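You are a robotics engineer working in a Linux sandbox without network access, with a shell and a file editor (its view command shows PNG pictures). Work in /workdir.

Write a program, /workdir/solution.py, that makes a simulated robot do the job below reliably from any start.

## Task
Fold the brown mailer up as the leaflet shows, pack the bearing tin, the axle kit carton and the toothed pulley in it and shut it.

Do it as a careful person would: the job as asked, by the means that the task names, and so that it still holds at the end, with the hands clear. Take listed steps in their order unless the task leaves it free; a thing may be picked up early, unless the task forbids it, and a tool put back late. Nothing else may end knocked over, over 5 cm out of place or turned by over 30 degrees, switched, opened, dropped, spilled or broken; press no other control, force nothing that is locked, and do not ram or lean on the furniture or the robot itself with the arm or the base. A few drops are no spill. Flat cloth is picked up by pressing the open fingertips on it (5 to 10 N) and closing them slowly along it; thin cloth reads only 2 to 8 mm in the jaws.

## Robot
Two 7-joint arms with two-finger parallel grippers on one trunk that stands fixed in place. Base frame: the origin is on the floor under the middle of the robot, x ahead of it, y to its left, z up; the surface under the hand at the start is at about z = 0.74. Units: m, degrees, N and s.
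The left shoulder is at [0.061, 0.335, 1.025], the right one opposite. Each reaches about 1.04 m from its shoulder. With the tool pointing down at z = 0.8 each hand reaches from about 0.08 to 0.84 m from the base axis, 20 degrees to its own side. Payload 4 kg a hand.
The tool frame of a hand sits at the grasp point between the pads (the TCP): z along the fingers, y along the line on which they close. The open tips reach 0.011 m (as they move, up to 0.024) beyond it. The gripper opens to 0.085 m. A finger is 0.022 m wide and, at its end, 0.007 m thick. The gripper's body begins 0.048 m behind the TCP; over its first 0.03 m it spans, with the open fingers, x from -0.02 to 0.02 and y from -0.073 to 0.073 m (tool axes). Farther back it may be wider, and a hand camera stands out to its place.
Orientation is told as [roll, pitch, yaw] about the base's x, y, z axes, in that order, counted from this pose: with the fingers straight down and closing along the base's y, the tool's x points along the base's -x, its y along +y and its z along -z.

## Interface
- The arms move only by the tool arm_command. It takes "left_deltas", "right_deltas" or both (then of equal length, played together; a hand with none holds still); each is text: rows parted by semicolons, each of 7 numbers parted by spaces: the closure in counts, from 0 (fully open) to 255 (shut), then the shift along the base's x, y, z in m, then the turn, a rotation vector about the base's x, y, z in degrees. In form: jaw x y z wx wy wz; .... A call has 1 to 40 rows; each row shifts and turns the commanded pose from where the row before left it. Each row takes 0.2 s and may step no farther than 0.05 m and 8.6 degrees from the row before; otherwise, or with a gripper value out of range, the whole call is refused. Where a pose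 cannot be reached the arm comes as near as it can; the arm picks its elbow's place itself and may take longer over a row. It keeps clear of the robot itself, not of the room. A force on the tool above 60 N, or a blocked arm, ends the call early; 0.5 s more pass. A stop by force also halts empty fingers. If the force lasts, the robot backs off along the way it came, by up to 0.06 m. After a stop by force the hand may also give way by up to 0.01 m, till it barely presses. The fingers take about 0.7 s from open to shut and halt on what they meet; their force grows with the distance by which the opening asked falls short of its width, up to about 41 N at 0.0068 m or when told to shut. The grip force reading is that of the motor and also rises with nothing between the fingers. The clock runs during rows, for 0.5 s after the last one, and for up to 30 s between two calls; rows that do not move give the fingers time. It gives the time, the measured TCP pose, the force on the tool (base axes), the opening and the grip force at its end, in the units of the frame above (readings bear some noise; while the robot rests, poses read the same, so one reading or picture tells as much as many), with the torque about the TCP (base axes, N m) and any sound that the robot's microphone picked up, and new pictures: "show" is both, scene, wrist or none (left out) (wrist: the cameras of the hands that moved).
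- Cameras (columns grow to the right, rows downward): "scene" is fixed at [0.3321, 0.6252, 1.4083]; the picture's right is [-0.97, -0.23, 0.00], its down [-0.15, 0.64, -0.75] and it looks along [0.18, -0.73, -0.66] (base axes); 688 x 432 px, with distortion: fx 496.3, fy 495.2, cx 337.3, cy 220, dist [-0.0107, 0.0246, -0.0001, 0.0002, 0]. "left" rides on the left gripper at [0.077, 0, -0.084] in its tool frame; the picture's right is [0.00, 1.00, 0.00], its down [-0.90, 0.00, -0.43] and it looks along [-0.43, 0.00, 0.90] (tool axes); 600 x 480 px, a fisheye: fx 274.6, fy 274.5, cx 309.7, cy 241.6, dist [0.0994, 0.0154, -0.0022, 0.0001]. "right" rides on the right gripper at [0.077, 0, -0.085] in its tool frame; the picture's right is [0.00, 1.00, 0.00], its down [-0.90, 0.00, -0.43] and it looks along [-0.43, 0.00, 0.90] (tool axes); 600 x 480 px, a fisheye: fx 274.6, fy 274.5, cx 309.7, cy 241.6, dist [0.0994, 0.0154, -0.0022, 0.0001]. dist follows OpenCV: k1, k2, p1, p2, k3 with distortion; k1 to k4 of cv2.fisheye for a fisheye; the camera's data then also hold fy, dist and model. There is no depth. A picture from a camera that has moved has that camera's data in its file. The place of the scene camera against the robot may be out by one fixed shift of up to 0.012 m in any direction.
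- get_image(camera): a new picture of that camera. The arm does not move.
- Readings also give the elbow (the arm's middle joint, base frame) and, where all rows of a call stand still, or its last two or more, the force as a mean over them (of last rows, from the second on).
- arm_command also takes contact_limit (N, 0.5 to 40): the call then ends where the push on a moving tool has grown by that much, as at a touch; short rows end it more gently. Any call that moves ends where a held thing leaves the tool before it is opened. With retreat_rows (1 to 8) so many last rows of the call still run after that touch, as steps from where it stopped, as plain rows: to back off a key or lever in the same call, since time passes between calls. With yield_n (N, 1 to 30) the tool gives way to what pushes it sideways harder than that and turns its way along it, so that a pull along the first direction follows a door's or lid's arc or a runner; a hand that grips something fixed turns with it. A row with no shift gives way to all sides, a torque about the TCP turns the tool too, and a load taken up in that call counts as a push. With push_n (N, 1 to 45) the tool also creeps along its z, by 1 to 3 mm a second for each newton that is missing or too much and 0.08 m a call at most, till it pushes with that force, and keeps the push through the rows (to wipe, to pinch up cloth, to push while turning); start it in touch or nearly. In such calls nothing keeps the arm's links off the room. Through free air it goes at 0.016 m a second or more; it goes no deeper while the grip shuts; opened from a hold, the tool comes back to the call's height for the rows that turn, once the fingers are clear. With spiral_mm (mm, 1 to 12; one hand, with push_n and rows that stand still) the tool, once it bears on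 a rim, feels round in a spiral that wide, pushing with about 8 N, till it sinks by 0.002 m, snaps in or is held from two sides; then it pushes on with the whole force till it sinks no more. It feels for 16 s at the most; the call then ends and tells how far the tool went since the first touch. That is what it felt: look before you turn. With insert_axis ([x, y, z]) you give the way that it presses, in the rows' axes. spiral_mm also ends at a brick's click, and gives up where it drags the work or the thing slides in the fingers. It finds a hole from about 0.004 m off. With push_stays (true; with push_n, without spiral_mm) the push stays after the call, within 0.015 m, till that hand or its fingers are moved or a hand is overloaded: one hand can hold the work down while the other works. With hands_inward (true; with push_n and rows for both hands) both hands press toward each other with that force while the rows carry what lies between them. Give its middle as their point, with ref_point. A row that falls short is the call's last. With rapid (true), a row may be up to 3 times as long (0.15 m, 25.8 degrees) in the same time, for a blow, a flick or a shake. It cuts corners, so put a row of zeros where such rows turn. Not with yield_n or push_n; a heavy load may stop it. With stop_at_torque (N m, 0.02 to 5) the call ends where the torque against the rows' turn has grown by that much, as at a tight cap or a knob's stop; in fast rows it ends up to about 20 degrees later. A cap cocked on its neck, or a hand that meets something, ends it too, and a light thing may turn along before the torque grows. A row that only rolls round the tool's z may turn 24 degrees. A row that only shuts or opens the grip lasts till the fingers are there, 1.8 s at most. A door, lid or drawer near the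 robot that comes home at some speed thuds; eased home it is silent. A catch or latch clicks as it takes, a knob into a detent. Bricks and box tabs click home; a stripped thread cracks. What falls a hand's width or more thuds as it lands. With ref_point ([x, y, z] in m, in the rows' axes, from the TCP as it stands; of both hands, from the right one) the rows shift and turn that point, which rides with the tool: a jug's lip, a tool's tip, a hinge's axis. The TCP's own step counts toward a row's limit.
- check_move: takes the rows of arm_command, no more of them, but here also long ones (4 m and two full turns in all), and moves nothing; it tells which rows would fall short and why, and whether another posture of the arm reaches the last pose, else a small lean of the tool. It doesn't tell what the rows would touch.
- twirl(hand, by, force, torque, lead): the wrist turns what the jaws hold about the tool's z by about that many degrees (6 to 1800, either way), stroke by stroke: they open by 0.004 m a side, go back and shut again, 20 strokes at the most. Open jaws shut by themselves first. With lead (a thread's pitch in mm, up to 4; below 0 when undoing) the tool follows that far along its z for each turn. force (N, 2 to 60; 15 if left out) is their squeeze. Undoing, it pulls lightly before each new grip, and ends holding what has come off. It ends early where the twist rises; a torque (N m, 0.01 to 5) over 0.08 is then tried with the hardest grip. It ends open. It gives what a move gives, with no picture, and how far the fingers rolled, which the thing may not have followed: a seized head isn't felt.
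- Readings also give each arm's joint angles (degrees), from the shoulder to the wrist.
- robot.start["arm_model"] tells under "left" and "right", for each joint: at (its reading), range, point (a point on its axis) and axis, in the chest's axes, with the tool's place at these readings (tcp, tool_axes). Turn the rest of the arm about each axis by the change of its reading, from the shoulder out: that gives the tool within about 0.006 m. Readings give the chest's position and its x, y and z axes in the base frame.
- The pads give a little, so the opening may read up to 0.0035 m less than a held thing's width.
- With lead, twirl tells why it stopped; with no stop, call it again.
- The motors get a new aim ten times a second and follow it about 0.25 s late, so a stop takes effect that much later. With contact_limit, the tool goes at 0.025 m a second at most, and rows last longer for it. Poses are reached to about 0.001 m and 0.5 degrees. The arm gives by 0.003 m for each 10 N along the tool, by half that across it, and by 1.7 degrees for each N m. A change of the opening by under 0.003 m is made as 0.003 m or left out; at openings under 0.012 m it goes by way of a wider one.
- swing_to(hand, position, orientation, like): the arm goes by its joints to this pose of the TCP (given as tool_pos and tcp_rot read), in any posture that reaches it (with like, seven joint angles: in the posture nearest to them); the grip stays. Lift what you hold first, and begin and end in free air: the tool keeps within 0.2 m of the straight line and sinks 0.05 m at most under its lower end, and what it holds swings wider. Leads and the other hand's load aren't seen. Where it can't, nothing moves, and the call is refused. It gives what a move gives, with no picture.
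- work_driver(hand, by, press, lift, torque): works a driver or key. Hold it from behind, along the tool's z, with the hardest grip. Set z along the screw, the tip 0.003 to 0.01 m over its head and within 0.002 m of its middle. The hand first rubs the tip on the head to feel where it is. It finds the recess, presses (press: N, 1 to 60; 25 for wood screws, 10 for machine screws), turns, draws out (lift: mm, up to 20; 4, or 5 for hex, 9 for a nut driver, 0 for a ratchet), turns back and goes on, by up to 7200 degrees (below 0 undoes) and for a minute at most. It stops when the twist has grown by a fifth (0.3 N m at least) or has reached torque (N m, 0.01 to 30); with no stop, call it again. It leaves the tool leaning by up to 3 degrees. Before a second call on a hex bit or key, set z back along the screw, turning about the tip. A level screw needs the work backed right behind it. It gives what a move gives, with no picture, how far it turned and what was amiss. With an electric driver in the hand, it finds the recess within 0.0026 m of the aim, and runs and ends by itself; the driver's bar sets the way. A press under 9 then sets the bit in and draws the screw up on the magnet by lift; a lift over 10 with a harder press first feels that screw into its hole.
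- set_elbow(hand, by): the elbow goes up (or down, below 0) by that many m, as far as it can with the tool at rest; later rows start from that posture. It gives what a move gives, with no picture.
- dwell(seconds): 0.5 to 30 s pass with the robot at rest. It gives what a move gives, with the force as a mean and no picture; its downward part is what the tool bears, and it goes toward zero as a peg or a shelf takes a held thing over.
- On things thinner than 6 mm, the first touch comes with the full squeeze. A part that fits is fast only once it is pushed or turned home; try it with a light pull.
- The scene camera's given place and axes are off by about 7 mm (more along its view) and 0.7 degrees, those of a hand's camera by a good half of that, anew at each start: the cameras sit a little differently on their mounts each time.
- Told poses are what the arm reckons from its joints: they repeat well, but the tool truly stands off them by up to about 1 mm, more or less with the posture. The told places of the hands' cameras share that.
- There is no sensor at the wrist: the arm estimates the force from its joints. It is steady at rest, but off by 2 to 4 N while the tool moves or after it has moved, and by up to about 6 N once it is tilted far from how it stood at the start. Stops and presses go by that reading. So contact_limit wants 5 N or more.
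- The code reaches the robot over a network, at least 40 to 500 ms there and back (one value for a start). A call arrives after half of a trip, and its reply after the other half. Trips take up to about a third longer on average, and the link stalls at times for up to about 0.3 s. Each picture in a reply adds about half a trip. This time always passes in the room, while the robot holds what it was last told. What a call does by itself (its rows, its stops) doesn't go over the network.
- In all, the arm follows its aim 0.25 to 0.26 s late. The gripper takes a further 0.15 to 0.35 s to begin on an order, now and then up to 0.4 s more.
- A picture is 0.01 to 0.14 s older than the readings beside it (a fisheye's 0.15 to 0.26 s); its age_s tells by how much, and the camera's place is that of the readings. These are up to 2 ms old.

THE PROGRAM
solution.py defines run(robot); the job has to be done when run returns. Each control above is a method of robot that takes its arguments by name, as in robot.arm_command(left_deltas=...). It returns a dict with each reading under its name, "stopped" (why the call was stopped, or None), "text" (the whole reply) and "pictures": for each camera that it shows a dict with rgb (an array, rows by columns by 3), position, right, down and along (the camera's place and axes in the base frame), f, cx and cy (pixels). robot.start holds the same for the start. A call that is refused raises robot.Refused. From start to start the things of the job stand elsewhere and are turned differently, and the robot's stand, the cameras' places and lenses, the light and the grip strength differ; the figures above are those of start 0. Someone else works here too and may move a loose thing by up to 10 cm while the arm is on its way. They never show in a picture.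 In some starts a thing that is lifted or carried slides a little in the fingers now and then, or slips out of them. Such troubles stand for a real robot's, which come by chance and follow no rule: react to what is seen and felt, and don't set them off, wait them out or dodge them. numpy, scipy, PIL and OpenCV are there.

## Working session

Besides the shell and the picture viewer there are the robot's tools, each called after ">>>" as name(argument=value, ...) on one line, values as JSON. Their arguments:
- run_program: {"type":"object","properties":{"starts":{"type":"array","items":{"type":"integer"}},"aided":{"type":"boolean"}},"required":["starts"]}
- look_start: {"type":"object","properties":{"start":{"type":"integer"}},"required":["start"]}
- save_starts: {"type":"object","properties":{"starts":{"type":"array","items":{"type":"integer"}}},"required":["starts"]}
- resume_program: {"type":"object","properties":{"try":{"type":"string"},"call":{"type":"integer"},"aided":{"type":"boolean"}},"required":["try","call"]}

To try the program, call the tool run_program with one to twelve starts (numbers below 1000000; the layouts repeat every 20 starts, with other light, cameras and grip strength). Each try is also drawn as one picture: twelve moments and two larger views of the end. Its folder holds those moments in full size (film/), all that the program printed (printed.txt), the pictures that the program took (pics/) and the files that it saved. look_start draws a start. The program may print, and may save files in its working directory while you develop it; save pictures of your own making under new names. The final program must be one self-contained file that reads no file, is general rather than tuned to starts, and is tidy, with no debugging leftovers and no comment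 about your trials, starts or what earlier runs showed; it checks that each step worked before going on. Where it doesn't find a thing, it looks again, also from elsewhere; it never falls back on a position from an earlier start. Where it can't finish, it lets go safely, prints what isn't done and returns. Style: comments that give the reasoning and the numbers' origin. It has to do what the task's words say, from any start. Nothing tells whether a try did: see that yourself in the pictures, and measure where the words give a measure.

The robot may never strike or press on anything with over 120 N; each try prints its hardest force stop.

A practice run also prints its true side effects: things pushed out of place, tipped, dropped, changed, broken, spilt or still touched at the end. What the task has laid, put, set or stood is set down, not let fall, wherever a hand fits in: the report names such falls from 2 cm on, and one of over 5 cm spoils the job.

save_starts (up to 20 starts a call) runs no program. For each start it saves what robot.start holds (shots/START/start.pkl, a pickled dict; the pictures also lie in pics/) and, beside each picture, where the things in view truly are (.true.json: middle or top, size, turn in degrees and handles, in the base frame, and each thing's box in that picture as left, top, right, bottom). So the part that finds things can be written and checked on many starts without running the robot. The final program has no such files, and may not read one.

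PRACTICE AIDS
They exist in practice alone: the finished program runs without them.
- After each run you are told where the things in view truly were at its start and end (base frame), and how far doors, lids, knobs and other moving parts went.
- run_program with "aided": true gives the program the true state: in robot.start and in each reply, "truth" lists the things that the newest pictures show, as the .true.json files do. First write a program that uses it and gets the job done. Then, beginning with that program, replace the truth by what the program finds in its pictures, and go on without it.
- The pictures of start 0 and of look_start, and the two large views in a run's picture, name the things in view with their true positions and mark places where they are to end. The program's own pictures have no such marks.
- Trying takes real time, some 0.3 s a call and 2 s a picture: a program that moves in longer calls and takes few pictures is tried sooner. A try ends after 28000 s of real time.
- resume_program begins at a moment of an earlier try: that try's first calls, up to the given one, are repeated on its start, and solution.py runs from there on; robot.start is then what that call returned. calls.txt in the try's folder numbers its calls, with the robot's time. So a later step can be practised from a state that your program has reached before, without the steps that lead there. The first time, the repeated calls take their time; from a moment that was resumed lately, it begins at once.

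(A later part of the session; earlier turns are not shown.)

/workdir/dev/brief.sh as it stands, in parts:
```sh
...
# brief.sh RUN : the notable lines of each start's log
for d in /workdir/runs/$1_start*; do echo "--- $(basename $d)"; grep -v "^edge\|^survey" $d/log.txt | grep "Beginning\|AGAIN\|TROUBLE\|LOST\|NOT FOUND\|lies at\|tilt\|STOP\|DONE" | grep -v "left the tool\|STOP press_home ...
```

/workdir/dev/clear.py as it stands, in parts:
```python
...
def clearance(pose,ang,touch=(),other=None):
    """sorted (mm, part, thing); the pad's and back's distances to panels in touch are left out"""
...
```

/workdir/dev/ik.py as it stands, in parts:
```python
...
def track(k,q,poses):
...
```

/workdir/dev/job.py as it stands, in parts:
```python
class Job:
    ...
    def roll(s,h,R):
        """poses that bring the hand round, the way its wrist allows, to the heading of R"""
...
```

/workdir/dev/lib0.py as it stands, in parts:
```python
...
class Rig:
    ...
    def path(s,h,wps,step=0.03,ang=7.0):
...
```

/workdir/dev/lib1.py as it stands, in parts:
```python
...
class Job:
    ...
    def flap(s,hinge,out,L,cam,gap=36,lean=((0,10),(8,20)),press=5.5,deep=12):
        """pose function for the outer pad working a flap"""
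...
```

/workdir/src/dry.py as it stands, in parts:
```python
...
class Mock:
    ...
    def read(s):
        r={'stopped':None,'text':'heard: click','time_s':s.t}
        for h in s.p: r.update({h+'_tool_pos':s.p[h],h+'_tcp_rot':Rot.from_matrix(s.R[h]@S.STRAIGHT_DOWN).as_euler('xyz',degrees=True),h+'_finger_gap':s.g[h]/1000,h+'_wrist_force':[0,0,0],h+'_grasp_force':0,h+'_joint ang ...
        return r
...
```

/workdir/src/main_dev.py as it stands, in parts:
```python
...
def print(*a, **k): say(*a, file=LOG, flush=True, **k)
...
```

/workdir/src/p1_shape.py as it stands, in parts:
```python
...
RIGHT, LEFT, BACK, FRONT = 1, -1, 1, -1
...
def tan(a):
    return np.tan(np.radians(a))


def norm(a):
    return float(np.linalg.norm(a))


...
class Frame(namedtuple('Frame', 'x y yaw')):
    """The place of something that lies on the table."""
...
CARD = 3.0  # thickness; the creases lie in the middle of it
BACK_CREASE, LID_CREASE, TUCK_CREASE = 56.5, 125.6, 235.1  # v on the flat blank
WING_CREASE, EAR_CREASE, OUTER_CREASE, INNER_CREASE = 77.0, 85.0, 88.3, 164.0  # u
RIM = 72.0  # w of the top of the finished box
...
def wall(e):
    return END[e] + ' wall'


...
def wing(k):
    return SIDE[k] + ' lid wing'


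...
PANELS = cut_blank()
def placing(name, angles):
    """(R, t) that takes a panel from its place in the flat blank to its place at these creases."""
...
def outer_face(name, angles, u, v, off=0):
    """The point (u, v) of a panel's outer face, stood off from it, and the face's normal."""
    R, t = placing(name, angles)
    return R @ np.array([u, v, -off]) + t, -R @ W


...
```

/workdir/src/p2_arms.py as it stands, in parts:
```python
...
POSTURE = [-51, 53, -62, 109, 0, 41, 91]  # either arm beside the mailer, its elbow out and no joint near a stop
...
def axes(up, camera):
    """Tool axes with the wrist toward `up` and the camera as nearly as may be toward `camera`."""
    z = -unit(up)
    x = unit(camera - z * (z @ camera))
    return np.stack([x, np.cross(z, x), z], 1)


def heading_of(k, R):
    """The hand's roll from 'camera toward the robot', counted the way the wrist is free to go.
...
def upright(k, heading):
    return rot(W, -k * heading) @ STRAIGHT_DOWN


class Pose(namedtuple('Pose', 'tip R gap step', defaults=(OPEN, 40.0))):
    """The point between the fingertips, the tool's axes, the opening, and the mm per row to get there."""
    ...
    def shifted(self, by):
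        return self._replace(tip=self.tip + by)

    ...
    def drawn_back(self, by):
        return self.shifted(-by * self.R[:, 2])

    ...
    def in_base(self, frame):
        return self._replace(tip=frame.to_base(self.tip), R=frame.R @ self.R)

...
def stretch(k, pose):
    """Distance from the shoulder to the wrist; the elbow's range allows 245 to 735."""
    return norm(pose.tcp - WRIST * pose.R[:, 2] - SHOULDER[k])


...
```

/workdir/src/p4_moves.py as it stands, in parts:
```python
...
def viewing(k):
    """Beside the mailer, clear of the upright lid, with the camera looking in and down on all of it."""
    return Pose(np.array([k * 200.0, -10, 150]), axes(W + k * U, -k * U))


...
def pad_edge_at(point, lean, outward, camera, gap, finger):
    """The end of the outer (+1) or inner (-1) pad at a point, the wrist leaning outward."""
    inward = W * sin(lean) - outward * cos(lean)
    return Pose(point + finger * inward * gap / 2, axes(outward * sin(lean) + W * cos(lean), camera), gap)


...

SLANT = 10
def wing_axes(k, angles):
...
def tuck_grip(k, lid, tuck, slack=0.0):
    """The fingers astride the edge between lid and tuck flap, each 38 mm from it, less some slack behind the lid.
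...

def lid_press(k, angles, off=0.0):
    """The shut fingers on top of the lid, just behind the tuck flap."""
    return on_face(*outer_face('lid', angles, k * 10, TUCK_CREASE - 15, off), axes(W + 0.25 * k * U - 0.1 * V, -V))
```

```bash
cd /workdir; sed 's/left_tool_pos.*//' runs/046_start50/log.txt; ls runs/046_start50/pics | tail -50
```

```text
== 11 shut the lid t=641 call=276
#278 get_ready<shut 0% (474 -1 -91) err -1.0 -2.6 -0.2 BW=88 FW=91 RBE=90 RFE=90/90 ROW=90/90 RWT=90/92 RIW=90/88 LBE=90/90 LFE=90/90 LOW=90/90 LWT=90/93 LIW=90/86
#280 hold_side<fold_wing 0% (474 0 -92) err -0.5 -1.9 -0.7 FW=91/90
#282 fold_wing<shut 0% (475 -2 -92) err -0.3 -2.1 -0.6 BW=88/90
wing gap 13.700000000000001 2.1
#287 shut peek (475 -2 -92) err 0.7 -1.1 0.4 RBE=90/90 RLW=0/154
#294 hold_side<fold_wing 0% (474 -2 -91) err -1.3 -2.3 0.6 RLW=92/90
#296 fold_wing<shut 0% (474 -3 -91) err -0.5 -2.2 -0.2 
wing gap 8.5 3.3 [-4.1 -1.   3.3]
#301 shut peek (474 -3 -91) err -1.5 -2.2 -0.2 LLW=158/159
#304 look_at_lid<shut 0% (475 -3 -91) err -0.4 -1.8 -0.1 
#306 look_at_lid<tuck_in 0% (472 -4 -90) err -0.8 -1.7 0.2 BW=91/91 lid=41/41
bent 8.9 40.7 40.035257655683196
#310 tuck_in<shut peek (472 -4 -90) err -19.8 -3.7 -0.8 lid=41/51 TF=0/85 LLW=160/165
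  #311 STOP tuck_in<shut stopped in row 5 (left hand): the held thing left the tool; the comman
tucked 8.9 40.300000000000004
#315 tuck_in<shut peek (472 -4 -90) err -26.8 -4.7 -2.8 lid=63/69 TF=0/75 LLW=160/159
#320 look_at_lid<tuck_in 13% (480 -2 -68) err -18.2 -2.7 18.9 BW=87/91 lid=70/73 TF=104/46
lid [  4.8 -30.4  57.2] [-1.2 -0.6  1.7]
#330 press_lid<shut LOST 16% (480 -2 -68) err 46.8 -94.7 6.9 lid=90/44 TF=90/46 LLW=100/101
TROUBLE the mailer does not look as it should [[-60.8, 43.5, -68.7, 138.1, -22.1, 7.4, 94.7], [-35.0, 68.9, -66.1, 75.4, 15.1, 71.8, 94.4]] 
327_right.json
327_right.png
329_right.json
329_right.png
332_right.json
332_right.png
333_left.json
333_left.png
334_scene.json
334_scene.png
341_left.json
341_left.png
343_left.json
343_left.png
347_right.json
347_right.png
348_left.json
348_left.png
349_scene.json
349_scene.png
352_right.json
352_right.png
354_right.json
354_right.png
356_right.json
356_right.png
357_left.json
357_left.png
358_scene.json
358_scene.png
361_right.json
361_right.png
362_left.json
362_left.png
363_scene.json
363_scene.png
367_right.json
367_right.png
368_right.json
368_right.png
378_right.json
378_right.png
379_left.json
379_left.png
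380_right.json
380_right.png
381_left.json
381_left.png
382_scene.json
382_scene.png
```

View /workdir/runs/046_start50/film.png

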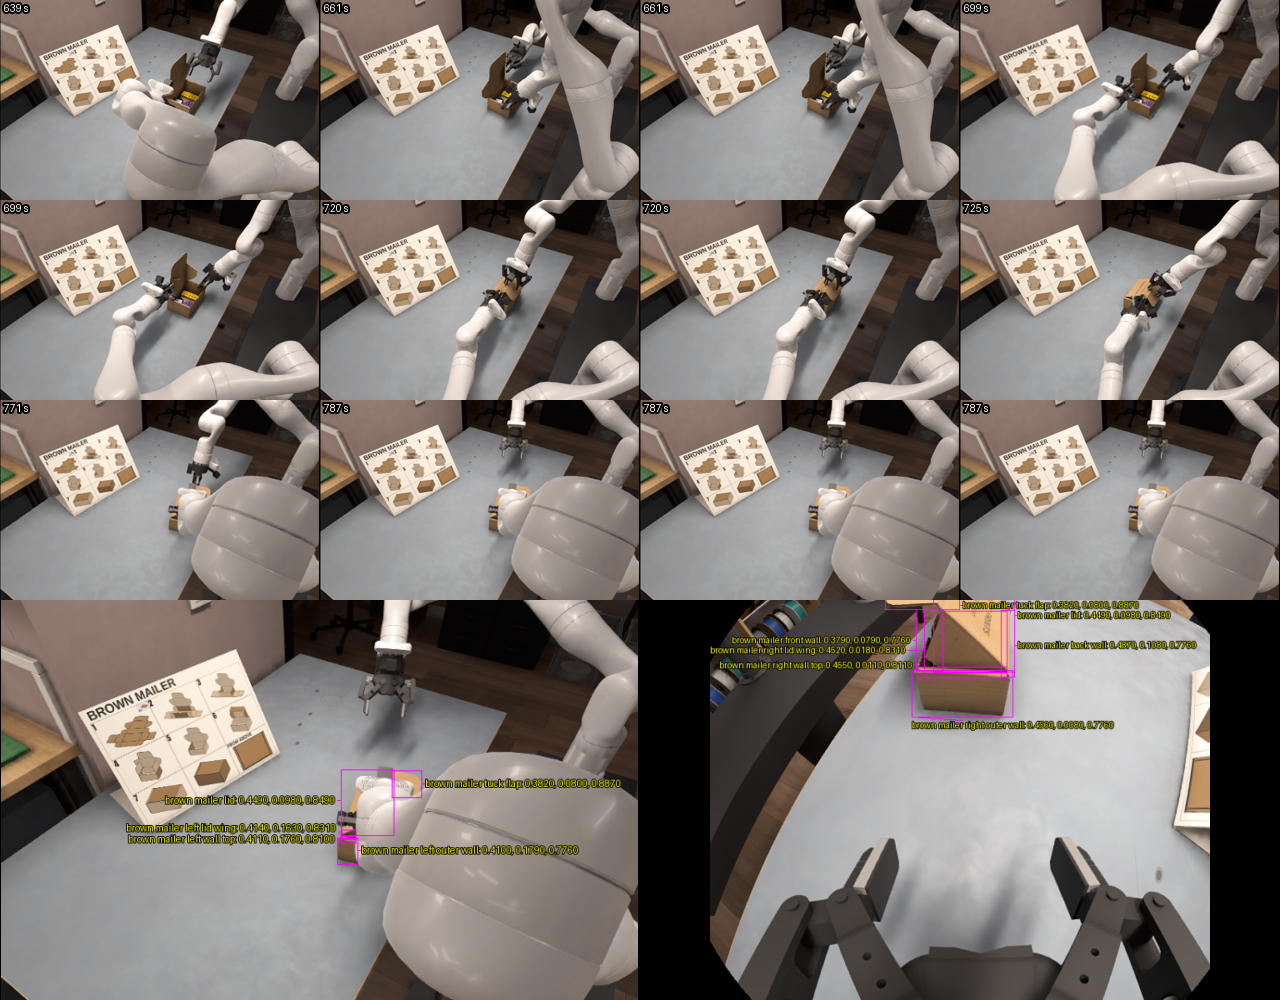

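```bash
cd /workdir
cat dev/ik.py; cat src/dry.py; cat src/stub_eyes.py; sed -n 1,400p src/p3_eyes.py | grep -n "def \|class "
```

```text
import pickle,sys,numpy as np
sys.path.insert(0,'/workdir/dev')
exec(''.join(open('/workdir/src/'+f).read() for f in('p1_shape.py','p2_arms.py','p3_eyes.py','p4_moves.py')))
np.set_printoptions(precision=1,suppress=True,linewidth=200)
M=pickle.load(open('/workdir/shots/0/start.pkl','rb'))['arm_model']
def fk(k,q):
    m=M[SIDE[k]]; R=np.eye(3); t=np.zeros(3); ax=[]; pt=[]
    for a,p,d in zip(m['axis'],m['point'],np.subtract(q,m['at'])):
        p=1000*np.array(p); ax.append(R@a); pt.append(R@p+t); r=rot(a,d); t=R@(p-r@p)+t; R=R@r
    return R@(1000*np.array(m['tcp']))+t+[0,0,1025], R@np.array(m['tool_axes']).T, np.array(ax), np.array(pt)+[0,0,1025]
def track(k,q,poses):
    q=np.array(q,float); out=[]
    for pose in poses:
        for _ in range(300):
            p,R,ax,pt=fk(k,q); e=np.r_[pose.tcp-p,300*Rotation.from_matrix(pose.R@R.T).as_rotvec()]
            if norm(e)<.2: break
            J=np.vstack([np.cross(ax,p-pt).T,300*ax.T]); q+=np.degrees(np.linalg.pinv(J)@(e*min(1,10/norm(e))))
        out.append((q.copy(),fk(k,q)[3][3][2]))
    return out
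"""dry run on a mock robot with mock eyes: dry.py START FIRST LAST"""
import sys,pickle,json,types; sys.path[:0]=['/workdir/dev']
import numpy as np, clear as C
from scipy.spatial.transform import Rotation as Rot
from scipy.spatial import cKDTree
S=types.ModuleType('S'); exec(compile(''.join(open('/workdir/src/'+f).read() for f in('p1_shape.py','p2_arms.py','p3_eyes.py','p4_moves.py','p5_job.py')),'sol','exec'),S.__dict__)
short=lambda k:''.join(w[0] for w in k.split()).upper() if ' ' in k else k
N=int(sys.argv[1]); first=int(sys.argv[2]); last=int(sys.argv[3]); T={}
for c in ('scene','left','right'): T.update({x['name']:x for x in json.load(open(f'/workdir/shots/{N}/pics/000_{c}.true.json'))['things']})
tf=lambda n:S.Frame(1000*T[n]['centre'][0],1000*T[n]['centre'][1],T[n]['yaw'])
class Eyes:
    def __init__(s,robot,box): s.box=box; s.table_edge=240; s.leaflet_x=760; s.n=0
    def pictures(s,hands=S.SIDE): m.t+=1.2*len(hands); return list(hands)
    def survey(s,v): s.box.frame=tf('brown mailer'); return True
    def find_item(s,i,v,floor=0):
        if floor: sl=S.SLOTS[i.name]; s.n+=1; d=OFF if s.n%2 else(0,0); i.frame=S.Frame(*s.box.frame.to_base([sl.u+d[0],sl.v+d[1],0])[:2],0)
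        i.frame=i.frame or tf(i.name); return True
    def spot_item(s,i,v,floor=0): return s.box.frame.origin
    def follow_mailer(s,v,c): return True
    def peek(s): pass
    def tab(s,*a): pass
    latest=[]
    def choose_shape(s,v,sh): s.box.angles.update(sh[SHAPE])
SHAPE=int(sys.argv[5]) if len(sys.argv)>5 else 0
OFF=eval(sys.argv[4]) if len(sys.argv)>4 else (0,0)
S.Eyes=Eyes
class Mock:
    Refused=KeyError
    def __init__(s):
        s.start=pickle.load(open(f'/workdir/shots/{N}/start.pkl','rb')); s.t=0
        s.p={h:np.array(s.start[h+'_tool_pos']) for h in ('left','right')}; s.R={h:Rot.from_euler('xyz',s.start[h+'_tcp_rot'],degrees=True).as_matrix()@S.STRAIGHT_DOWN for h in s.p}; s.g={h:85. for h in s.p}
    def pose(s,h): return S.Pose(1000*s.p[h]+s.R[h][:,2]*S.reach(s.g[h]),s.R[h],s.g[h])
    def read(s):
        r={'stopped':None,'text':'heard: click','time_s':s.t}
        for h in s.p: r.update({h+'_tool_pos':s.p[h],h+'_tcp_rot':Rot.from_matrix(s.R[h]@S.STRAIGHT_DOWN).as_euler('xyz',degrees=True),h+'_finger_gap':s.g[h]/1000,h+'_wrist_force':[0,0,0],h+'_grasp_force':0,h+'_joint angles':[0]*7})
        return r
    def dwell(s,seconds):
        s.t+=seconds; r=s.read()
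        if seconds==.5: r['left_finger_gap']=r['right_finger_gap']=.0095
        return r
    def swing_to(s,hand,position,orientation,like): s.p[hand]=np.array(position); s.R[hand]=Rot.from_euler('xyz',orientation,degrees=True).as_matrix()@S.STRAIGHT_DOWN; return s.read()
    def arm_command(s,left_deltas=None,right_deltas=None,**kw):
        f=sys._getframe(1); st=[]
        while f.f_code.co_name!='<module>':
            if f.f_code.co_name not in('move','go','go_both','<lambda>','attempt','call'): st.append(f.f_code.co_name)
            f=f.f_back
        rows={h:[list(map(float,r.split())) for r in d.split(';')] for h,d in (('left',left_deltas),('right',right_deltas)) if d}
        n=len(next(iter(rows.values()))); worst={}; s.t+=.2*n+.8
        def note(key,val,txt):
            if key not in worst or val<worst[key][0]: worst[key]=(val,txt)
        for i in range(n):
            for h,v in rows.items():
                if st[:2]==['bear_down','press_lid']: s.p[h][2]-=.003
                r=v[i]; assert np.linalg.norm(r[1:4])<=.05 and np.linalg.norm(r[4:])<=8.6,r
                s.p[h]=s.p[h]+r[1:4]; s.R[h]=Rot.from_rotvec(np.radians(r[4:])).as_matrix()@s.R[h]; s.g[h]=min(85,85.2*(1-r[0]/255))
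            F=job.box.frame or S.Frame(2000,0,0); P={h:s.pose(h).in_frame(F) for h in s.p}
            for h in rows:
                k=1 if h=='right' else -1; d=S.stretch(k,s.pose(h)); hd=S.heading_of(k,s.R[h])
                if d<260 or d>705: note(h[0]+' stretch',d,'%.0f'%d)
                if hd<-15 or hd>290: note(h[0]+' heading',hd,'%.0f'%hd)
                if P[h].tip[2]<330 and st[0]!='square_up':
                    for d,part,thing in C.clearance(P[h],job.box.angles):
                        if d<7 and (part not in('pad','back') or st[0] in('put_in','drag','withdraw','lies_inside') and thing!='table'): note(h[0]+' '+short(thing),d,'%.0f/%s@%d'%(d,part,i))
            if np.linalg.norm(P['left'].tip-P['right'].tip)<450:
                d=cKDTree(np.vstack(list(C.world(P['left']).values()))).query(np.vstack(list(C.world(P['right']).values()))[::3])[0].min()
                if d<30: note('HANDS',d,'%.0f@%d'%(d,i))
        if worst: print('  ','<'.join(st[:2]),n,' '.join(k+'='+v[1] for k,v in worst.items()))
        r=s.read()
        if 'raise_wall' in st and s.g['right']<2: r['right_finger_gap']=.0032
        if st[0] in('take_front_wall','fold_wing'):
            for h in rows: r[h+'_finger_gap']=max(r[h+'_finger_gap'],.0032 if st[0][0]=='t' else .0052)
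        if st[0]=='hold_side':
            for h in rows: r[h+'_finger_gap']=max(r[h+'_finger_gap'],.0095)
        if st[0] in('pick','park','put_in'):
            for h in rows: r[h+'_finger_gap']+=.009*(s.g[h]<45)
        return r
m=Mock(); job=S.Job(m)
for i,(name,step) in enumerate(job.steps()):
    if i==first>1:
        job.box.frame=job.workplace
        for it,p in zip(job.items,((420,370,0),(430,-400,0),(540,-370,0))): it.frame=S.Frame(*p)
        A=job.box.angles
        if first>=4: A.update({'back wall':84,'front wall':86})
        if first>=6: A.update({n:95 for n in S.PANELS if 'ear' in n}); A.update({'back wall':86,'front wall':72})
        if first>=8: A.update({n:90 for n in S.PANELS if 'ear' in n or 'wall' in n}); A['lid']=2
    if i==0 or first<=i<=last: print('==',name); step()
print('time',m.t)


# ---------------------------------------------------------------- STUB eyes (truth)
import pickle, sys
np.set_printoptions(precision=1, suppress=True, linewidth=200)
def short(k): return ''.join(w[0] for w in k.split()).upper() if ' ' in k else k
class Eyes:
    def __init__(s, robot, box, items):
        s.robot, s.box, s.items = robot, box, items; s.T = {}; s.n = 0; s.table_edge = 290; s.leaflet_x = 780
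        s.upd(robot.start)
    def upd(s, r):
        seen = {t['name'].replace('brown mailer ', ''): t for t in r.get('truth', []) or []}
        s.T.update(seen); return seen
    def pictures(s, hands=SIDE):
        out = []; s.seen = {}
        for k in hands:
            r = s.robot.get_image(camera=SIDE[k]); s.seen.update(s.upd(r)); out.append((k, r['pictures'][SIDE[k]]))
        if len(hands) > 1: r = s.robot.get_image(camera='scene'); s.seen.update(s.upd(r)); out.append((0, r['pictures']['scene']))
        f = sys._getframe(1); tag = []
        while f and f.f_code.co_name != 'run':
            if f.f_code.co_name not in ('look', 'follow_mailer', '<lambda>', '<genexpr>'): tag.append(f.f_code.co_name)
            f = f.f_back
        s.tag = '<'.join(tag[:2])
        if type(s.robot).__name__ != 'Mock':
            pickle.dump(dict(tag=s.tag, pics=out, seen=s.seen, T=s.T, frame=s.box.frame and tuple(s.box.frame), angles=dict(s.box.angles)), open('look_%03d.pkl' % s.n, 'wb'))
        s.n += 1
        return out
    def fr(s, n): t = s.T[n]; return Frame(1000 * t['centre'][0], 1000 * t['centre'][1], t['yaw'])
    def survey(s, pictures):
        s.box.frame = s.fr('brown mailer')
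        for i in s.items: i.frame = s.fr(i.name)
        return True
    def follow_mailer(s, creases):
        s.pictures()
        if type(s.robot).__name__ == 'Mock': return True
        s.box.frame = s.fr('brown mailer')
        for c in creases:
            if c in s.seen: s.box.angles[c] = s.seen[c]['now']
        now = {k: round(t['now']) for k, t in s.seen.items() if 'now' in t}; old = getattr(s, 'old', {})
        print('%d %s' % (s.n - 1, s.tag), ' '.join('%s=%d' % (short(k), a) for k, a in sorted(now.items()) if abs(a - old.get(k, 0)) > 1), '| %.0f %.0f %.0f' % s.box.frame, 'TILT %s' % s.T['brown mailer']['tilt'] if s.T['brown mailer']['tilt'] else '')
        s.old = {**old, **{k: a for k, a in now.items() if abs(a - old.get(k, 0)) > 1}}
        return True
    def follow_item(s, item, hands):
        s.pictures(hands)
        if type(s.robot).__name__ == 'Mock': return True
        if item.name in s.seen: item.frame = s.fr(item.name)
        print('%d %s' % (s.n - 1, s.tag), item.name in s.seen, '%.0f %.0f %.0f' % item.frame)
        return item.name in s.seen
    def find_item(s, item, pictures):
        if item.name in s.seen: item.frame = s.fr(item.name); return True
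    def sees_inside(s, item):
        if type(s.robot).__name__ == 'Mock': return True
        s.pictures(); item.frame = s.fr(item.name); p = s.box.frame.to_local(1000 * np.array(s.T[item.name]['centre']))
        print(item.name, 'at', p, 'yaw', item.frame.yaw - s.box.frame.yaw, s.T[item.name]['tilt']); return abs(p[0]) < 70 and abs(p[1]) < 50
9:def square(n):
13:def grown(mask, n):
17:def opened(mask, n):
21:def blobs(mask, least):
28:def thinned(rows, most):
32:class View:
39:    def __init__(self, hand, picture, error):
61:    def mount(self, error):
66:    def bent(self, angle):
69:    def project(self, points):
76:    def rays(self, pixels):
83:    def on_plane(self, pixels, height=0.0):
88:    def sample(self, image, points):
94:    def trace(self, near, far):
115:def slab(outline):
123:def corners_at(angles):
128:def normals(a, b):
133:def nearest_edges(view, corners, rays):
151:def mismatch(views, corners):
160:def fit_outline(views, model, guess, spread):
166:    def residuals(values, edges):
188:def lattice(panel):
194:def likely_places(views, angles, xs, ys, yaws):
210:def coloured_blobs(view, item):
223:def sighting(view, item, floor):
245:class Eyes:
248:    def __init__(self, robot, box):
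254:    def pictures(self, hands=SIDE):
259:    def find_bounds(self, views):
270:    def traced(self, views):
273:    def survey(self, views):
275:        def model(values):
293:    def find_item(self, item, views, floor=0.0):
301:    def spot_item(self, item, views, floor=0.0):
309:    def match(self, views, frame, creases):
311:        def corners(frame, angles):
314:        def refined(frame, angles):
315:            def unpacked(values):
327:            def cost(angle):
335:    def choose_shape(self, views, shapes):
341:    def follow_mailer(self, views, creases):
```

```bash
cd /workdir; sed -n '/def fit_mailer/,/def spot_item/p' src/p3_eyes.py | head -150; cat dev/clear.py | head -70
```

```text
"""offline clearance checks: gripper (sampled) against panels, table and the other gripper"""
from geom import *
from functools import lru_cache
from scipy.spatial import cKDTree
def _prism(poly,x0,x1,step=4):
    pts=[]; poly=np.array(poly,float); xs=np.linspace(x0,x1,int((x1-x0)/step)+2)
    for a,b in zip(poly,np.roll(poly,-1,0)):
        for t in np.linspace(0,1,int(np.linalg.norm(b-a)/step)+2)[:-1]:
            q=a+(b-a)*t; pts+=[(x,q[0],q[1]) for x in xs]
    return np.array(pts)
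@lru_cache(None)
def hand(gap):
    """points in tool axes from the tips' middle, by part"""
    c=gap/2; r=reach(gap); P={}
    ko=np.interp(gap,[0,43,85],[68,75,93])+r; yo=np.interp(gap,[0,43,85],[60,64,73])
    def both(p): return np.vstack([p,p*[1,-1,1]])
    P['pad']=both(_prism([(c,0),(c+7,0),(c+7,37),(c,37)],-11,11,3))
    P['back']=both(_prism([(c+7,0.5),(c+12,8),(c+12,30),(c+7,30)],-9,9,3))
    P['foll']=both(_prism([(c+3,30),(c+12,30),(c+28,42),(c+28,49),(c+3,49)],-15,15))
    P['link']=both(np.vstack([_prism([(c+3,42),(c+14,42),(20,r+75),(6,r+75)],-19.5,19.5),_prism([(c+20,45),(c+30,43),(yo,ko),(yo-4,ko+12),(30,r+88)],-10,10)]))
    P['palm']=_prism([(-20,r+48),(20,r+48),(37,r+75),(-37,r+75)],-19.5,19.5)
    P['body']=np.array([(R*cd(a),R*sd(a),r+h) for h in range(75,330,8) for R in [38 if h<135 else 48] for a in range(0,360,12)])
    P['box']=_prism([(-22,r+75),(22,r+75),(22,r+115),(-22,r+115)],-58,-37,6)
    P['cam']=_prism([(-17,r+70),(17,r+70),(17,r+110),(-17,r+110)],60,97,5)
    P['mod']=_prism([(-55,r+130),(55,r+130),(55,r+165),(-55,r+165)],45,90,8)
    return {k:p*[1,1,-1] for k,p in P.items()}
def world(pose):
    tip,R,gap=pose[:3]; return {k:p@R.T+tip for k,p in hand(round(gap)).items()}
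def polydist(q,poly):
    poly=np.array(poly,float); d=np.full(len(q),1e9); ins=np.zeros(len(q),bool)
    for a,b in zip(poly,np.roll(poly,-1,0)):
        t=np.clip((q-a)@(b-a)/((b-a)@(b-a)),0,1); d=np.minimum(d,np.linalg.norm(q-a-t[:,None]*(b-a),axis=1))
        if a[1]!=b[1]: ins^=((a[1]>q[:,1])!=(b[1]>q[:,1]))&(q[:,0]<a[0]+(q[:,1]-a[1])*(b[0]-a[0])/(b[1]-a[1]))
    return np.where(ins,0,d)
def clearance(pose,ang,touch=(),other=None):
    """sorted (mm, part, thing); the pad's and back's distances to panels in touch are left out"""
    W=world(pose); out=[]
    names=list(W); allp=np.vstack([W[k] for k in names]); idx=np.concatenate([[i]*len(W[k]) for i,k in enumerate(names)])
    def add(d,thing):
        m=np.ones(len(d),bool) if thing not in touch else idx>1
        i=np.argmin(np.where(m,d,1e9)); out.append((round(float(d[i]),1),names[idx[i]],thing))
    add(allp[:,2],'table')
    for n,(_,_,_,poly) in PANELS.items():
        R,t=place(n,ang); q=(allp-t)@R
        add(np.hypot(polydist(q[:,:2],poly),q[:,2]-1.5)-1.5,n)
    if other is not None: add(cKDTree(np.vstack(list(world(other).values()))).query(allp)[0],'other')
    return sorted(out)
def wrist(pose,h,x0=450,y0=0):
    tip,R,gap=pose[:3]; w=tip-R[:,2]*(310+reach(gap))
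    b=np.array([x0+w[1],y0-w[0],740+w[2]]); return round(np.linalg.norm(b-[61,335 if h=='left' else -335,1025])),b.round()
def show(tag,pose,ang,touch=(),other=None,h=None,lim=12):
    print(tag,[c for c in clearance(pose,ang,touch,other) if c[0]<lim][:4],wrist(pose,h) if h else '')
```

```bash
cd /workdir; sed -n 245,360p src/p3_eyes.py; grep -n "fold_wing\|hold_side" runs/046_start50/joints.txt | cut -c1-220 | head -20
```

```text
class Eyes:
    """Keeps the mailer and the things to pack up to date from the hands' cameras."""

    def __init__(self, robot, box):
        self.robot, self.box = robot, box
        self.mounts = {k: np.zeros(6) for k in SIDE}
        self.table_edge = self.leaflet_x = None
        self.latest = []

    def pictures(self, hands=SIDE):
        self.latest = [View(k, self.robot.get_image(camera=SIDE[k])['pictures'][SIDE[k]], self.mounts[k])
                       for k in hands]
        return self.latest

    def find_bounds(self, views):
        """Finds the table's front edge and the nearest point of the leaflet's foot."""
        xs, ys = np.arange(100, 900, 4.0), np.arange(-500, 501, 4.0)
        grid = np.stack([*np.meshgrid(xs, ys, indexing='ij'), np.full((len(xs), len(ys)), TABLE)], -1)
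        table = sum(view.sample(view.table, grid) for view in views) > 0
        self.table_edge = xs[np.argmax(table.mean(1) > 0.5)]
        # The leaflet's white is warmer than the table by 0.16; two cameras must agree on it.
        paper = sum(view.sample((abs(view.warmth - 0.19) < 0.09) & (view.light > 1.0), grid) for view in views) > 1
        parts = blobs(opened(paper & (grid[..., 0] > self.table_edge + 350), 2), 150)
        self.leaflet_x = min([xs[-1]] + [grid[part][:, 0].min() - 8 for part in parts])

    def traced(self, views):
        return [view.trace(self.table_edge + 6, self.leaflet_x) for view in views]

    def survey(self, views):
        """Finds the flat blank anywhere on the table, and from it how the cameras sit on their mounts."""
        def model(values):
            for view in views:
                view.mount(values[3:9] if view.hand == RIGHT else values[9:])
            return Frame(*values[:3]).to_base(flat)

        self.find_bounds(views)
        self.traced(views)
        flat = corners_at({})
        xs, ys, yaws = np.arange(self.table_edge + 60, 680, 20), np.arange(-300, 301, 20), np.arange(-180, 180, 8)
        for place in likely_places(views[-2:], {}, xs, ys, yaws):
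            # The task gives the cameras' errors: some 4 mm, more along the view, and 0.4 degrees in all.
            values = fit_outline(views, model, [*place] + [0] * 12, [50, 50, 20] + [4, 4, 8, 0.3, 0.3, 0.3] * 2)
            self.fitness = [mismatch([view], model(values)) for view in views]  # DEV
            if all(mismatch([view], model(values)) < MATCH for view in views):
                self.box.frame, self.mounts = Frame(*values[:3]), {RIGHT: values[3:9], LEFT: values[9:]}
                return True
        return False

    def find_item(self, item, views, floor=0.0):
        """Takes the thing's place from the nearest camera that shows all of it."""
        found = [(norm(frame.origin - view.at), frame)
                 for view in views for frame in [sighting(view, item, floor)] if frame]
        if found:
            item.frame = min(found)[1]
        return bool(found)

    def spot_item(self, item, views, floor=0.0):
        """The middle of the largest patch in the thing's colour: rough, but it does for a thing partly hidden."""
        patches = [(len(pixels), view.on_plane(pixels, floor + item.height).mean(0).tolist())
                   for view in views for pixels in coloured_blobs(view, item)]
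        patches = [(size, spot) for size, spot in patches
                   if self.table_edge < spot[0] < self.leaflet_x and abs(spot[1]) < 620]
        return np.array(max(patches)[1]) if patches else None

    def match(self, views, frame, creases):
        """The mailer's place and creases that best fit the pictures, from a guess of the place."""
        def corners(frame, angles):
            return frame.to_base(corners_at(angles))

        def refined(frame, angles):
            def unpacked(values):
                return Frame(*values[:3]), {**angles, **dict(zip(spread, values[3:]))}

            return unpacked(fit_outline(views, lambda values: corners(*unpacked(values)),
                                        [*frame] + [angles[name] for name in spread], [20, 20, 10, *spread.values()]))

        angles = self.box.angles
        spread = dict.fromkeys(creases, 10)
        if angles[wall(BACK)] > 30:  # the lid is up in the air, where it may have been brushed
            spread = {**dict.fromkeys(['lid', 'tuck flap', *map(wing, SIDE), *map(wall, END)], 2), **spread}
        frame, angles = refined(frame, angles)
        for name in creases:  # a crease may be too far off for the fit to find it
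            def cost(angle):
                return mismatch(views, corners(frame, {**angles, name: angle})) + abs(angle - angles[name]) / 1e4

            best = min([angles[name], *range(-20, 131, 8)], key=cost)
            if best != angles[name]:
                frame, angles = refined(frame, {**angles, name: best})
        return mismatch(views, corners(frame, angles)), frame, angles

    def choose_shape(self, views, shapes):
        """Of these sets of crease angles, takes the one that looks most like the pictures."""
        self.traced(views)
        self.box.angles.update(min(shapes, key=lambda shape: mismatch(
            views, self.box.frame.to_base(corners_at({**self.box.angles, **shape})))))

    def follow_mailer(self, views, creases):
        """Updates the mailer's place and these creases. If it isn't where it was, 15 cm around are searched."""
        self.traced(views)
        x, y, yaw = self.box.frame
        best = self.match(views, self.box.frame, creases)
        if best[0] > MATCH / 3:
            around = np.arange(-150, 151, 12)
            for place in likely_places(views, self.box.angles, x + around, y + around, yaw + np.arange(-48, 49, 6))[:2]:
                best = min(best, self.match(views, place, creases), key=lambda found: found[0])
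        self.fitness = best[0]  # DEV
        if best[0] > MATCH:
            return False
        self.box.frame = best[1]
        self.box.angles.update(best[2])
        return True
1:279 arm_command hold_side<fold_wing [ 20  23 -42 128  73  42  63] [ 212  281 1414] [-2 -2  0] [-50  48 -57 111  -9  40 100] [ 254 -572 1309] [-3  0  3]
2:281 arm_command hold_side<fold_wing [ 22  38 -33 127  97  40  46] [ 300  239 1358] [-2  0  1] [-50  48 -57 111  -9  40 100] [ 254 -572 1309] [-2  1  4]
3:283 arm_command fold_wing<shut [ 22  38 -33 127  97  40  46] [ 300  238 1358] [-4  0  0] [-42  88 -67 100 -18  32 119] [ 364 -620 1048] [-1 -1  3]
4:284 arm_command fold_wing<shut [ 22  38 -33 127  98  40  46] [ 301  239 1358] [-1 -4  0] [-44  86 -67 101 -18  33 118] [ 355 -628 1058] [-2  0  2]
10:293 arm_command hold_side<fold_wing [-49  52 -60 107  -2  43  95] [ 267  585 1288] [-2 -2  2] [ 33  20 -28 127  67  38  64] [ 184 -257 1420] [-4  1 -2]
11:295 arm_command hold_side<fold_wing [-49  52 -60 107  -2  43  95] [ 267  585 1288] [-2 -2  2] [ 34  35 -19 127  94  34  42] [ 263 -201 1370] [-2  1 -1]
12:297 arm_command fold_wing<shut [-41  90 -69  97 -10  35 112] [ 371  613 1031] [-4  3  5] [ 34  35 -19 127  94  34  43] [ 264 -200 1369] [-1 -1 -1]
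13:298 arm_command fold_wing<shut [-44  88 -69  97 -10  38 111] [ 359  626 1043] [-4 -1  3] [ 34  35 -19 127  94  33  42] [ 264 -201 1370] [-2  0 -1]
```

```bash
cd /workdir; python3 - <<'P'
import re
s=open('src/p4_moves.py').read()
i=s.index('SLANT = 10')
j=s.index('def lid_press')
new='''def tuck_grip(k, lid, tuck, gap=0.0):
    """The hand comes from the side and holds the tuck flap by its faces, so that rolling it bends the flap.

    The camera starts below the hand, which leaves the wrist's last joint room for the roll.
    """
    R, t = placing('tuck flap', {wall(BACK): 90, 'lid': lid, 'tuck flap': tuck})
    return Pose(R @ np.array([k * 50, TUCK_CREASE + 36, CARD / 2]) + t, R @ axes(k * U + V * tan(14), -V), gap)


def wing_axes(k, angles):
    """The hand comes from the side, a little from above, its pads parallel to the lid."""
    return placing('lid', angles)[0] @ axes(k * U + V * tan(10), V)


def wing_push(k, angles, wing_angle, off=0.0, gap=60.0):
    """The front finger of the open hand on the outside of a wing; the other one is behind the lid."""
    point, normal = outer_face(wing(k), {**angles, wing(k): wing_angle}, k * (WING_CREASE + 48), LID_CREASE + 60, off)
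    R = wing_axes(k, angles)
    y = R[:, 1] * np.sign(R[:, 1] @ placing('lid', angles)[0] @ W)
    corners = [-3.5 * y, 3.5 * y, 8.5 * y - 8 * R[:, 2]]  # the fingertip's section; its back is slanted
    stand_off = 11 * abs(R[:, 0] @ normal) + max(-corner @ normal for corner in corners)
    return Pose(point + normal * stand_off - y * (gap / 2 + 3.5), R, gap)


def wing_pinch(k, angles, gap, depth):
    """The fingers astride the lid and its wing, that deep past their crease. The back one comes to lie on the lid."""
    R, t = placing('lid', angles)
    point = np.array([k * (WING_CREASE - depth), LID_CREASE + 70, min(gap / 2, 5)])
    return Pose(R @ point + t, wing_axes(k, angles), gap)


def rim_pin(k):
    """One fingertip on the outer half of a side wall's top, where a wing gets past it; the other hangs outside."""
    return pad_edge_at(np.array([k * OUTER_CREASE, -24, RIM]), 35, k * U, -V, 22.0, -1)


def lid_finger(k, lid, behind_edge, lean, gap, off=0.0):
    """The hand astride the lid's front edge, leaning forward, with only its back fingertip on the lid."""
    point, _ = outer_face('lid', {wall(BACK): 90, 'lid': lid}, 0, TUCK_CREASE - behind_edge, off)
    return pad_edge_at(point, lean, -V, -k * U, gap, -1)


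def tuck_squeeze(k, lid, tuck):
    """The back fingertip on the lid and the front one 40 mm out on the tuck flap, so that closing bends the flap.

    The back one slides away from the edge as the flap comes round, which keeps the hand fairly upright.
    """
    angles = {wall(BACK): 90, 'lid': lid, 'tuck flap': tuck}
    back, _ = outer_face('lid', angles, 0, TUCK_CREASE - np.interp(tuck, [55, 115], [28, 45]))
    front, _ = outer_face('tuck flap', angles, 0, TUCK_CREASE + 40)
    return Pose((back + front) / 2, axes(np.cross(U, back - front), -k * U), norm(back - front))


'''
open('src/p4_moves.py','w').write(s[:i]+new+s[j:])
P
cat > /tmp/t1.py <<'P'
import sys; sys.path.insert(0,'/workdir/dev')
from ik import *
import clear as C
F=Frame(470,0,-90)
A={n:90 for n in PANELS if 'ear' in n or 'wall' in n}; A.update({'lid':0})
def show(tag,k,poses,angs,q=POSTURE):
    ps=[p.in_base(F) for p in poses]
    for p,a,(q,el) in zip(poses,angs,track(k,q,ps)):
        cl=[c for c in C.clearance(p,a) if c[0]<9][:4]
        print(tag,np.int32(q),int(el),int(stretch(k,p.in_base(F))),int(heading_of(k,p.in_base(F).R)),'g%.0f'%p.gap,p.tip,cl)
    return q
v=viewing(RIGHT)
q=show('view',RIGHT,[v],[A])
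g=tuck_grip(RIGHT,0,0,30)
mid=g.drawn_back(90)._replace(R=axes(U+W,V))
q=show('pre',RIGHT,[v.shifted(60*W)._replace(R=axes(U+W,V)),mid,g.drawn_back(90),g],[A]*4,q)
ts=[0,30,60,90,105,115]
show('tg',RIGHT,[tuck_grip(RIGHT,0,t) for t in ts],[{**A,'tuck flap':t} for t in ts],q)
A.update({wing(1):92,wing(-1):92,'tuck flap':60})
ls=[0,15,30,45]
q=show('lf',RIGHT,[v._replace(R=axes(W,-U))]+[lid_finger(RIGHT,l,28,-18,85) for l in ls],[A]+[{**A,'lid':l} for l in ls])
st=[(45,55),(45,70),(45,85),(45,100),(45,120),(55,120),(66,118)]
q=show('sq',RIGHT,[tuck_squeeze(RIGHT,l,t) for l,t in st],[{**A,'lid':l,'tuck flap':t} for l,t in st],q)
for l,t in st: print(np.degrees(np.arctan2(tuck_squeeze(RIGHT,l,t).R[1,2],-tuck_squeeze(RIGHT,l,t).R[2,2])).round(),end=' ')
print()
show('pin',LEFT,[viewing(LEFT),rim_pin(LEFT),rim_pin(LEFT),rim_pin(LEFT)],[A,A,{**A,'lid':45},{**A,'lid':75,'tuck flap':100}])
P
python3 /tmp/t1.py
```

```text
view [-52  52 -62 110   0  40  91] 1285 419 90 g85 [200. -10. 150.] []
pre [-42  33 -42 107 -28  54  23] 1376 436 180 g85 [200. -10. 210.] []
pre [-30  36 -40  93 -27  57  11] 1367 503 180 g30 [137.33  56.5  237.87] []
pre [-33  50 -29  98 -55  70 -42] 1294 483 270 g30 [137.33  56.5  237.87] []
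pre [-25  53 -32 101 -63  59 -37] 1279 467 270 g30 [ 50.   56.5 216.1] []
tg [-25  53 -32 101 -63  59 -37] 1279 467 270 g0 [ 50.   56.5 216.1] [(-1.5, 'pad', 'tuck flap')]
tg [-33  55 -40 113 -71  48   4] 1268 408 246 g0 [ 50.    38.5  211.28] [(-1.5, 'pad', 'tuck flap')]
tg [-38  64 -46 120 -82  42  52] 1211 369 221 g0 [ 50.    25.32 198.1 ] [(-1.5, 'pad', 'tuck flap')]
tg [-40  75 -46 121 -84  44  93] 1135 366 194 g0 [ 50.   20.5 180.1] [(-1.5, 'pad', 'tuck flap')]
tg [-40  80 -46 118 -80  46 107] 1098 379 178 g0 [ 50.    21.73 170.78] [(-1.5, 'pad', 'tuck flap')]
tg [-40  83 -46 115 -76  47 116] 1076 393 168 g0 [ 50.    23.87 164.89] [(-1.5, 'pad', 'tuck flap')]
lf [ -7  29 -36 103  21  54  51] 1392 460 90 g85 [200. -10. 150.] []
lf [ 18  53 -35  55  15  89  43] 1275 650 90 g85 [  0.    17.58 165.23] [(-0.0, 'pad', 'lid'), (8.6, 'pad', 'tuck flap')]
lf [ 17  51 -35  61  14  86  42] 1288 632 90 g85 [  0.    -3.56 162.84] [(-0.0, 'pad', 'lid'), (4.7, 'pad', 'tuck flap')]
lf [ 17  50 -36  66  14  82  40] 1297 614 90 g85 [  0.   -23.37 155.06] [(-0.0, 'pad', 'lid'), (2.7, 'pad', 'tuck flap')]
lf [ 17  49 -36  71  14  79  39] 1301 597 90 g85 [  0.   -40.49 142.42] [(0.0, 'pad', 'lid')]
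sq [ 17  46 -35  74  16  74  37] 1316 586 90 g62 [  0.   -30.32 135.92] [(0.0, 'pad', 'lid'), (0.0, 'pad', 'tuck flap')]
sq [ 19  43 -34  81  20  66  34] 1334 560 90 g61 [  0.   -27.44 129.38] [(-0.0, 'pad', 'lid'), (-0.0, 'pad', 'tuck flap')]
sq [ 21  40 -32  86  23  59  30] 1347 538 90 g58 [  0.   -23.3  123.37] [(-0.2, 'pad', 'lid'), (-0.2, 'pad', 'tuck flap')]
sq [ 23  38 -30  90  26  54  26] 1356 521 90 g54 [  0.   -18.08 118.2 ] [(-0.1, 'pad', 'lid'), (-0.1, 'pad', 'tuck flap')]
sq [ 25  36 -27  94  31  49  22] 1363 504 90 g45 [  0.   -10.39 113.52] [(-0.1, 'pad', 'lid'), (-0.1, 'pad', 'tuck flap')]
sq [ 36  33 -18 104  43  38   5] 1377 456 90 g45 [  0.   -16.83 101.26] [(-0.1, 'pad', 'lid'), (-0.1, 'pad', 'tuck flap')]
sq [ 52  33  -4 114  62  30 -20] 1377 412 90 g47 [  0.   -22.03  86.67] [(0.2, 'pad', 'lid'), (0.2, 'pad', 'tuck flap'), (3.2, 'back', 'front wall')]
-12.0 -6.0 -0.0 4.0 10.0 20.0 30.0 
pin [-52  52 -62 110   0  40  91] 1285 419 90 g85 [-200.  -10.  150.] []
pin [-34  59 -65 116  40  26 133] 1246 391 0 g22 [-97.31 -24.    65.69] [(0.0, 'pad', 'left outer wall'), (-0.0, 'pad', 'left wall top'), (3.6, 'pad', 'left inner wall'), (4.8, 'pad', 'left front ear')]
pin [-34  59 -65 116  40  26 133] 1246 391 0 g22 [-97.31 -24.    65.69] [(0.0, 'pad', 'left outer wall'), (-0.0, 'pad', 'left wall top'), (3.6, 'pad', 'left inner wall'), (4.8, 'pad', 'left front ear')]
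pin [-34  59 -65 116  40  26 133] 1246 391 0 g22 [-97.31 -24.    65.69] [(0.0, 'pad', 'left outer wall'), (-0.0, 'pad', 'left wall top'), (3.6, 'pad', 'left inner wall'), (4.5, 'pad', 'left lid wing')]
```

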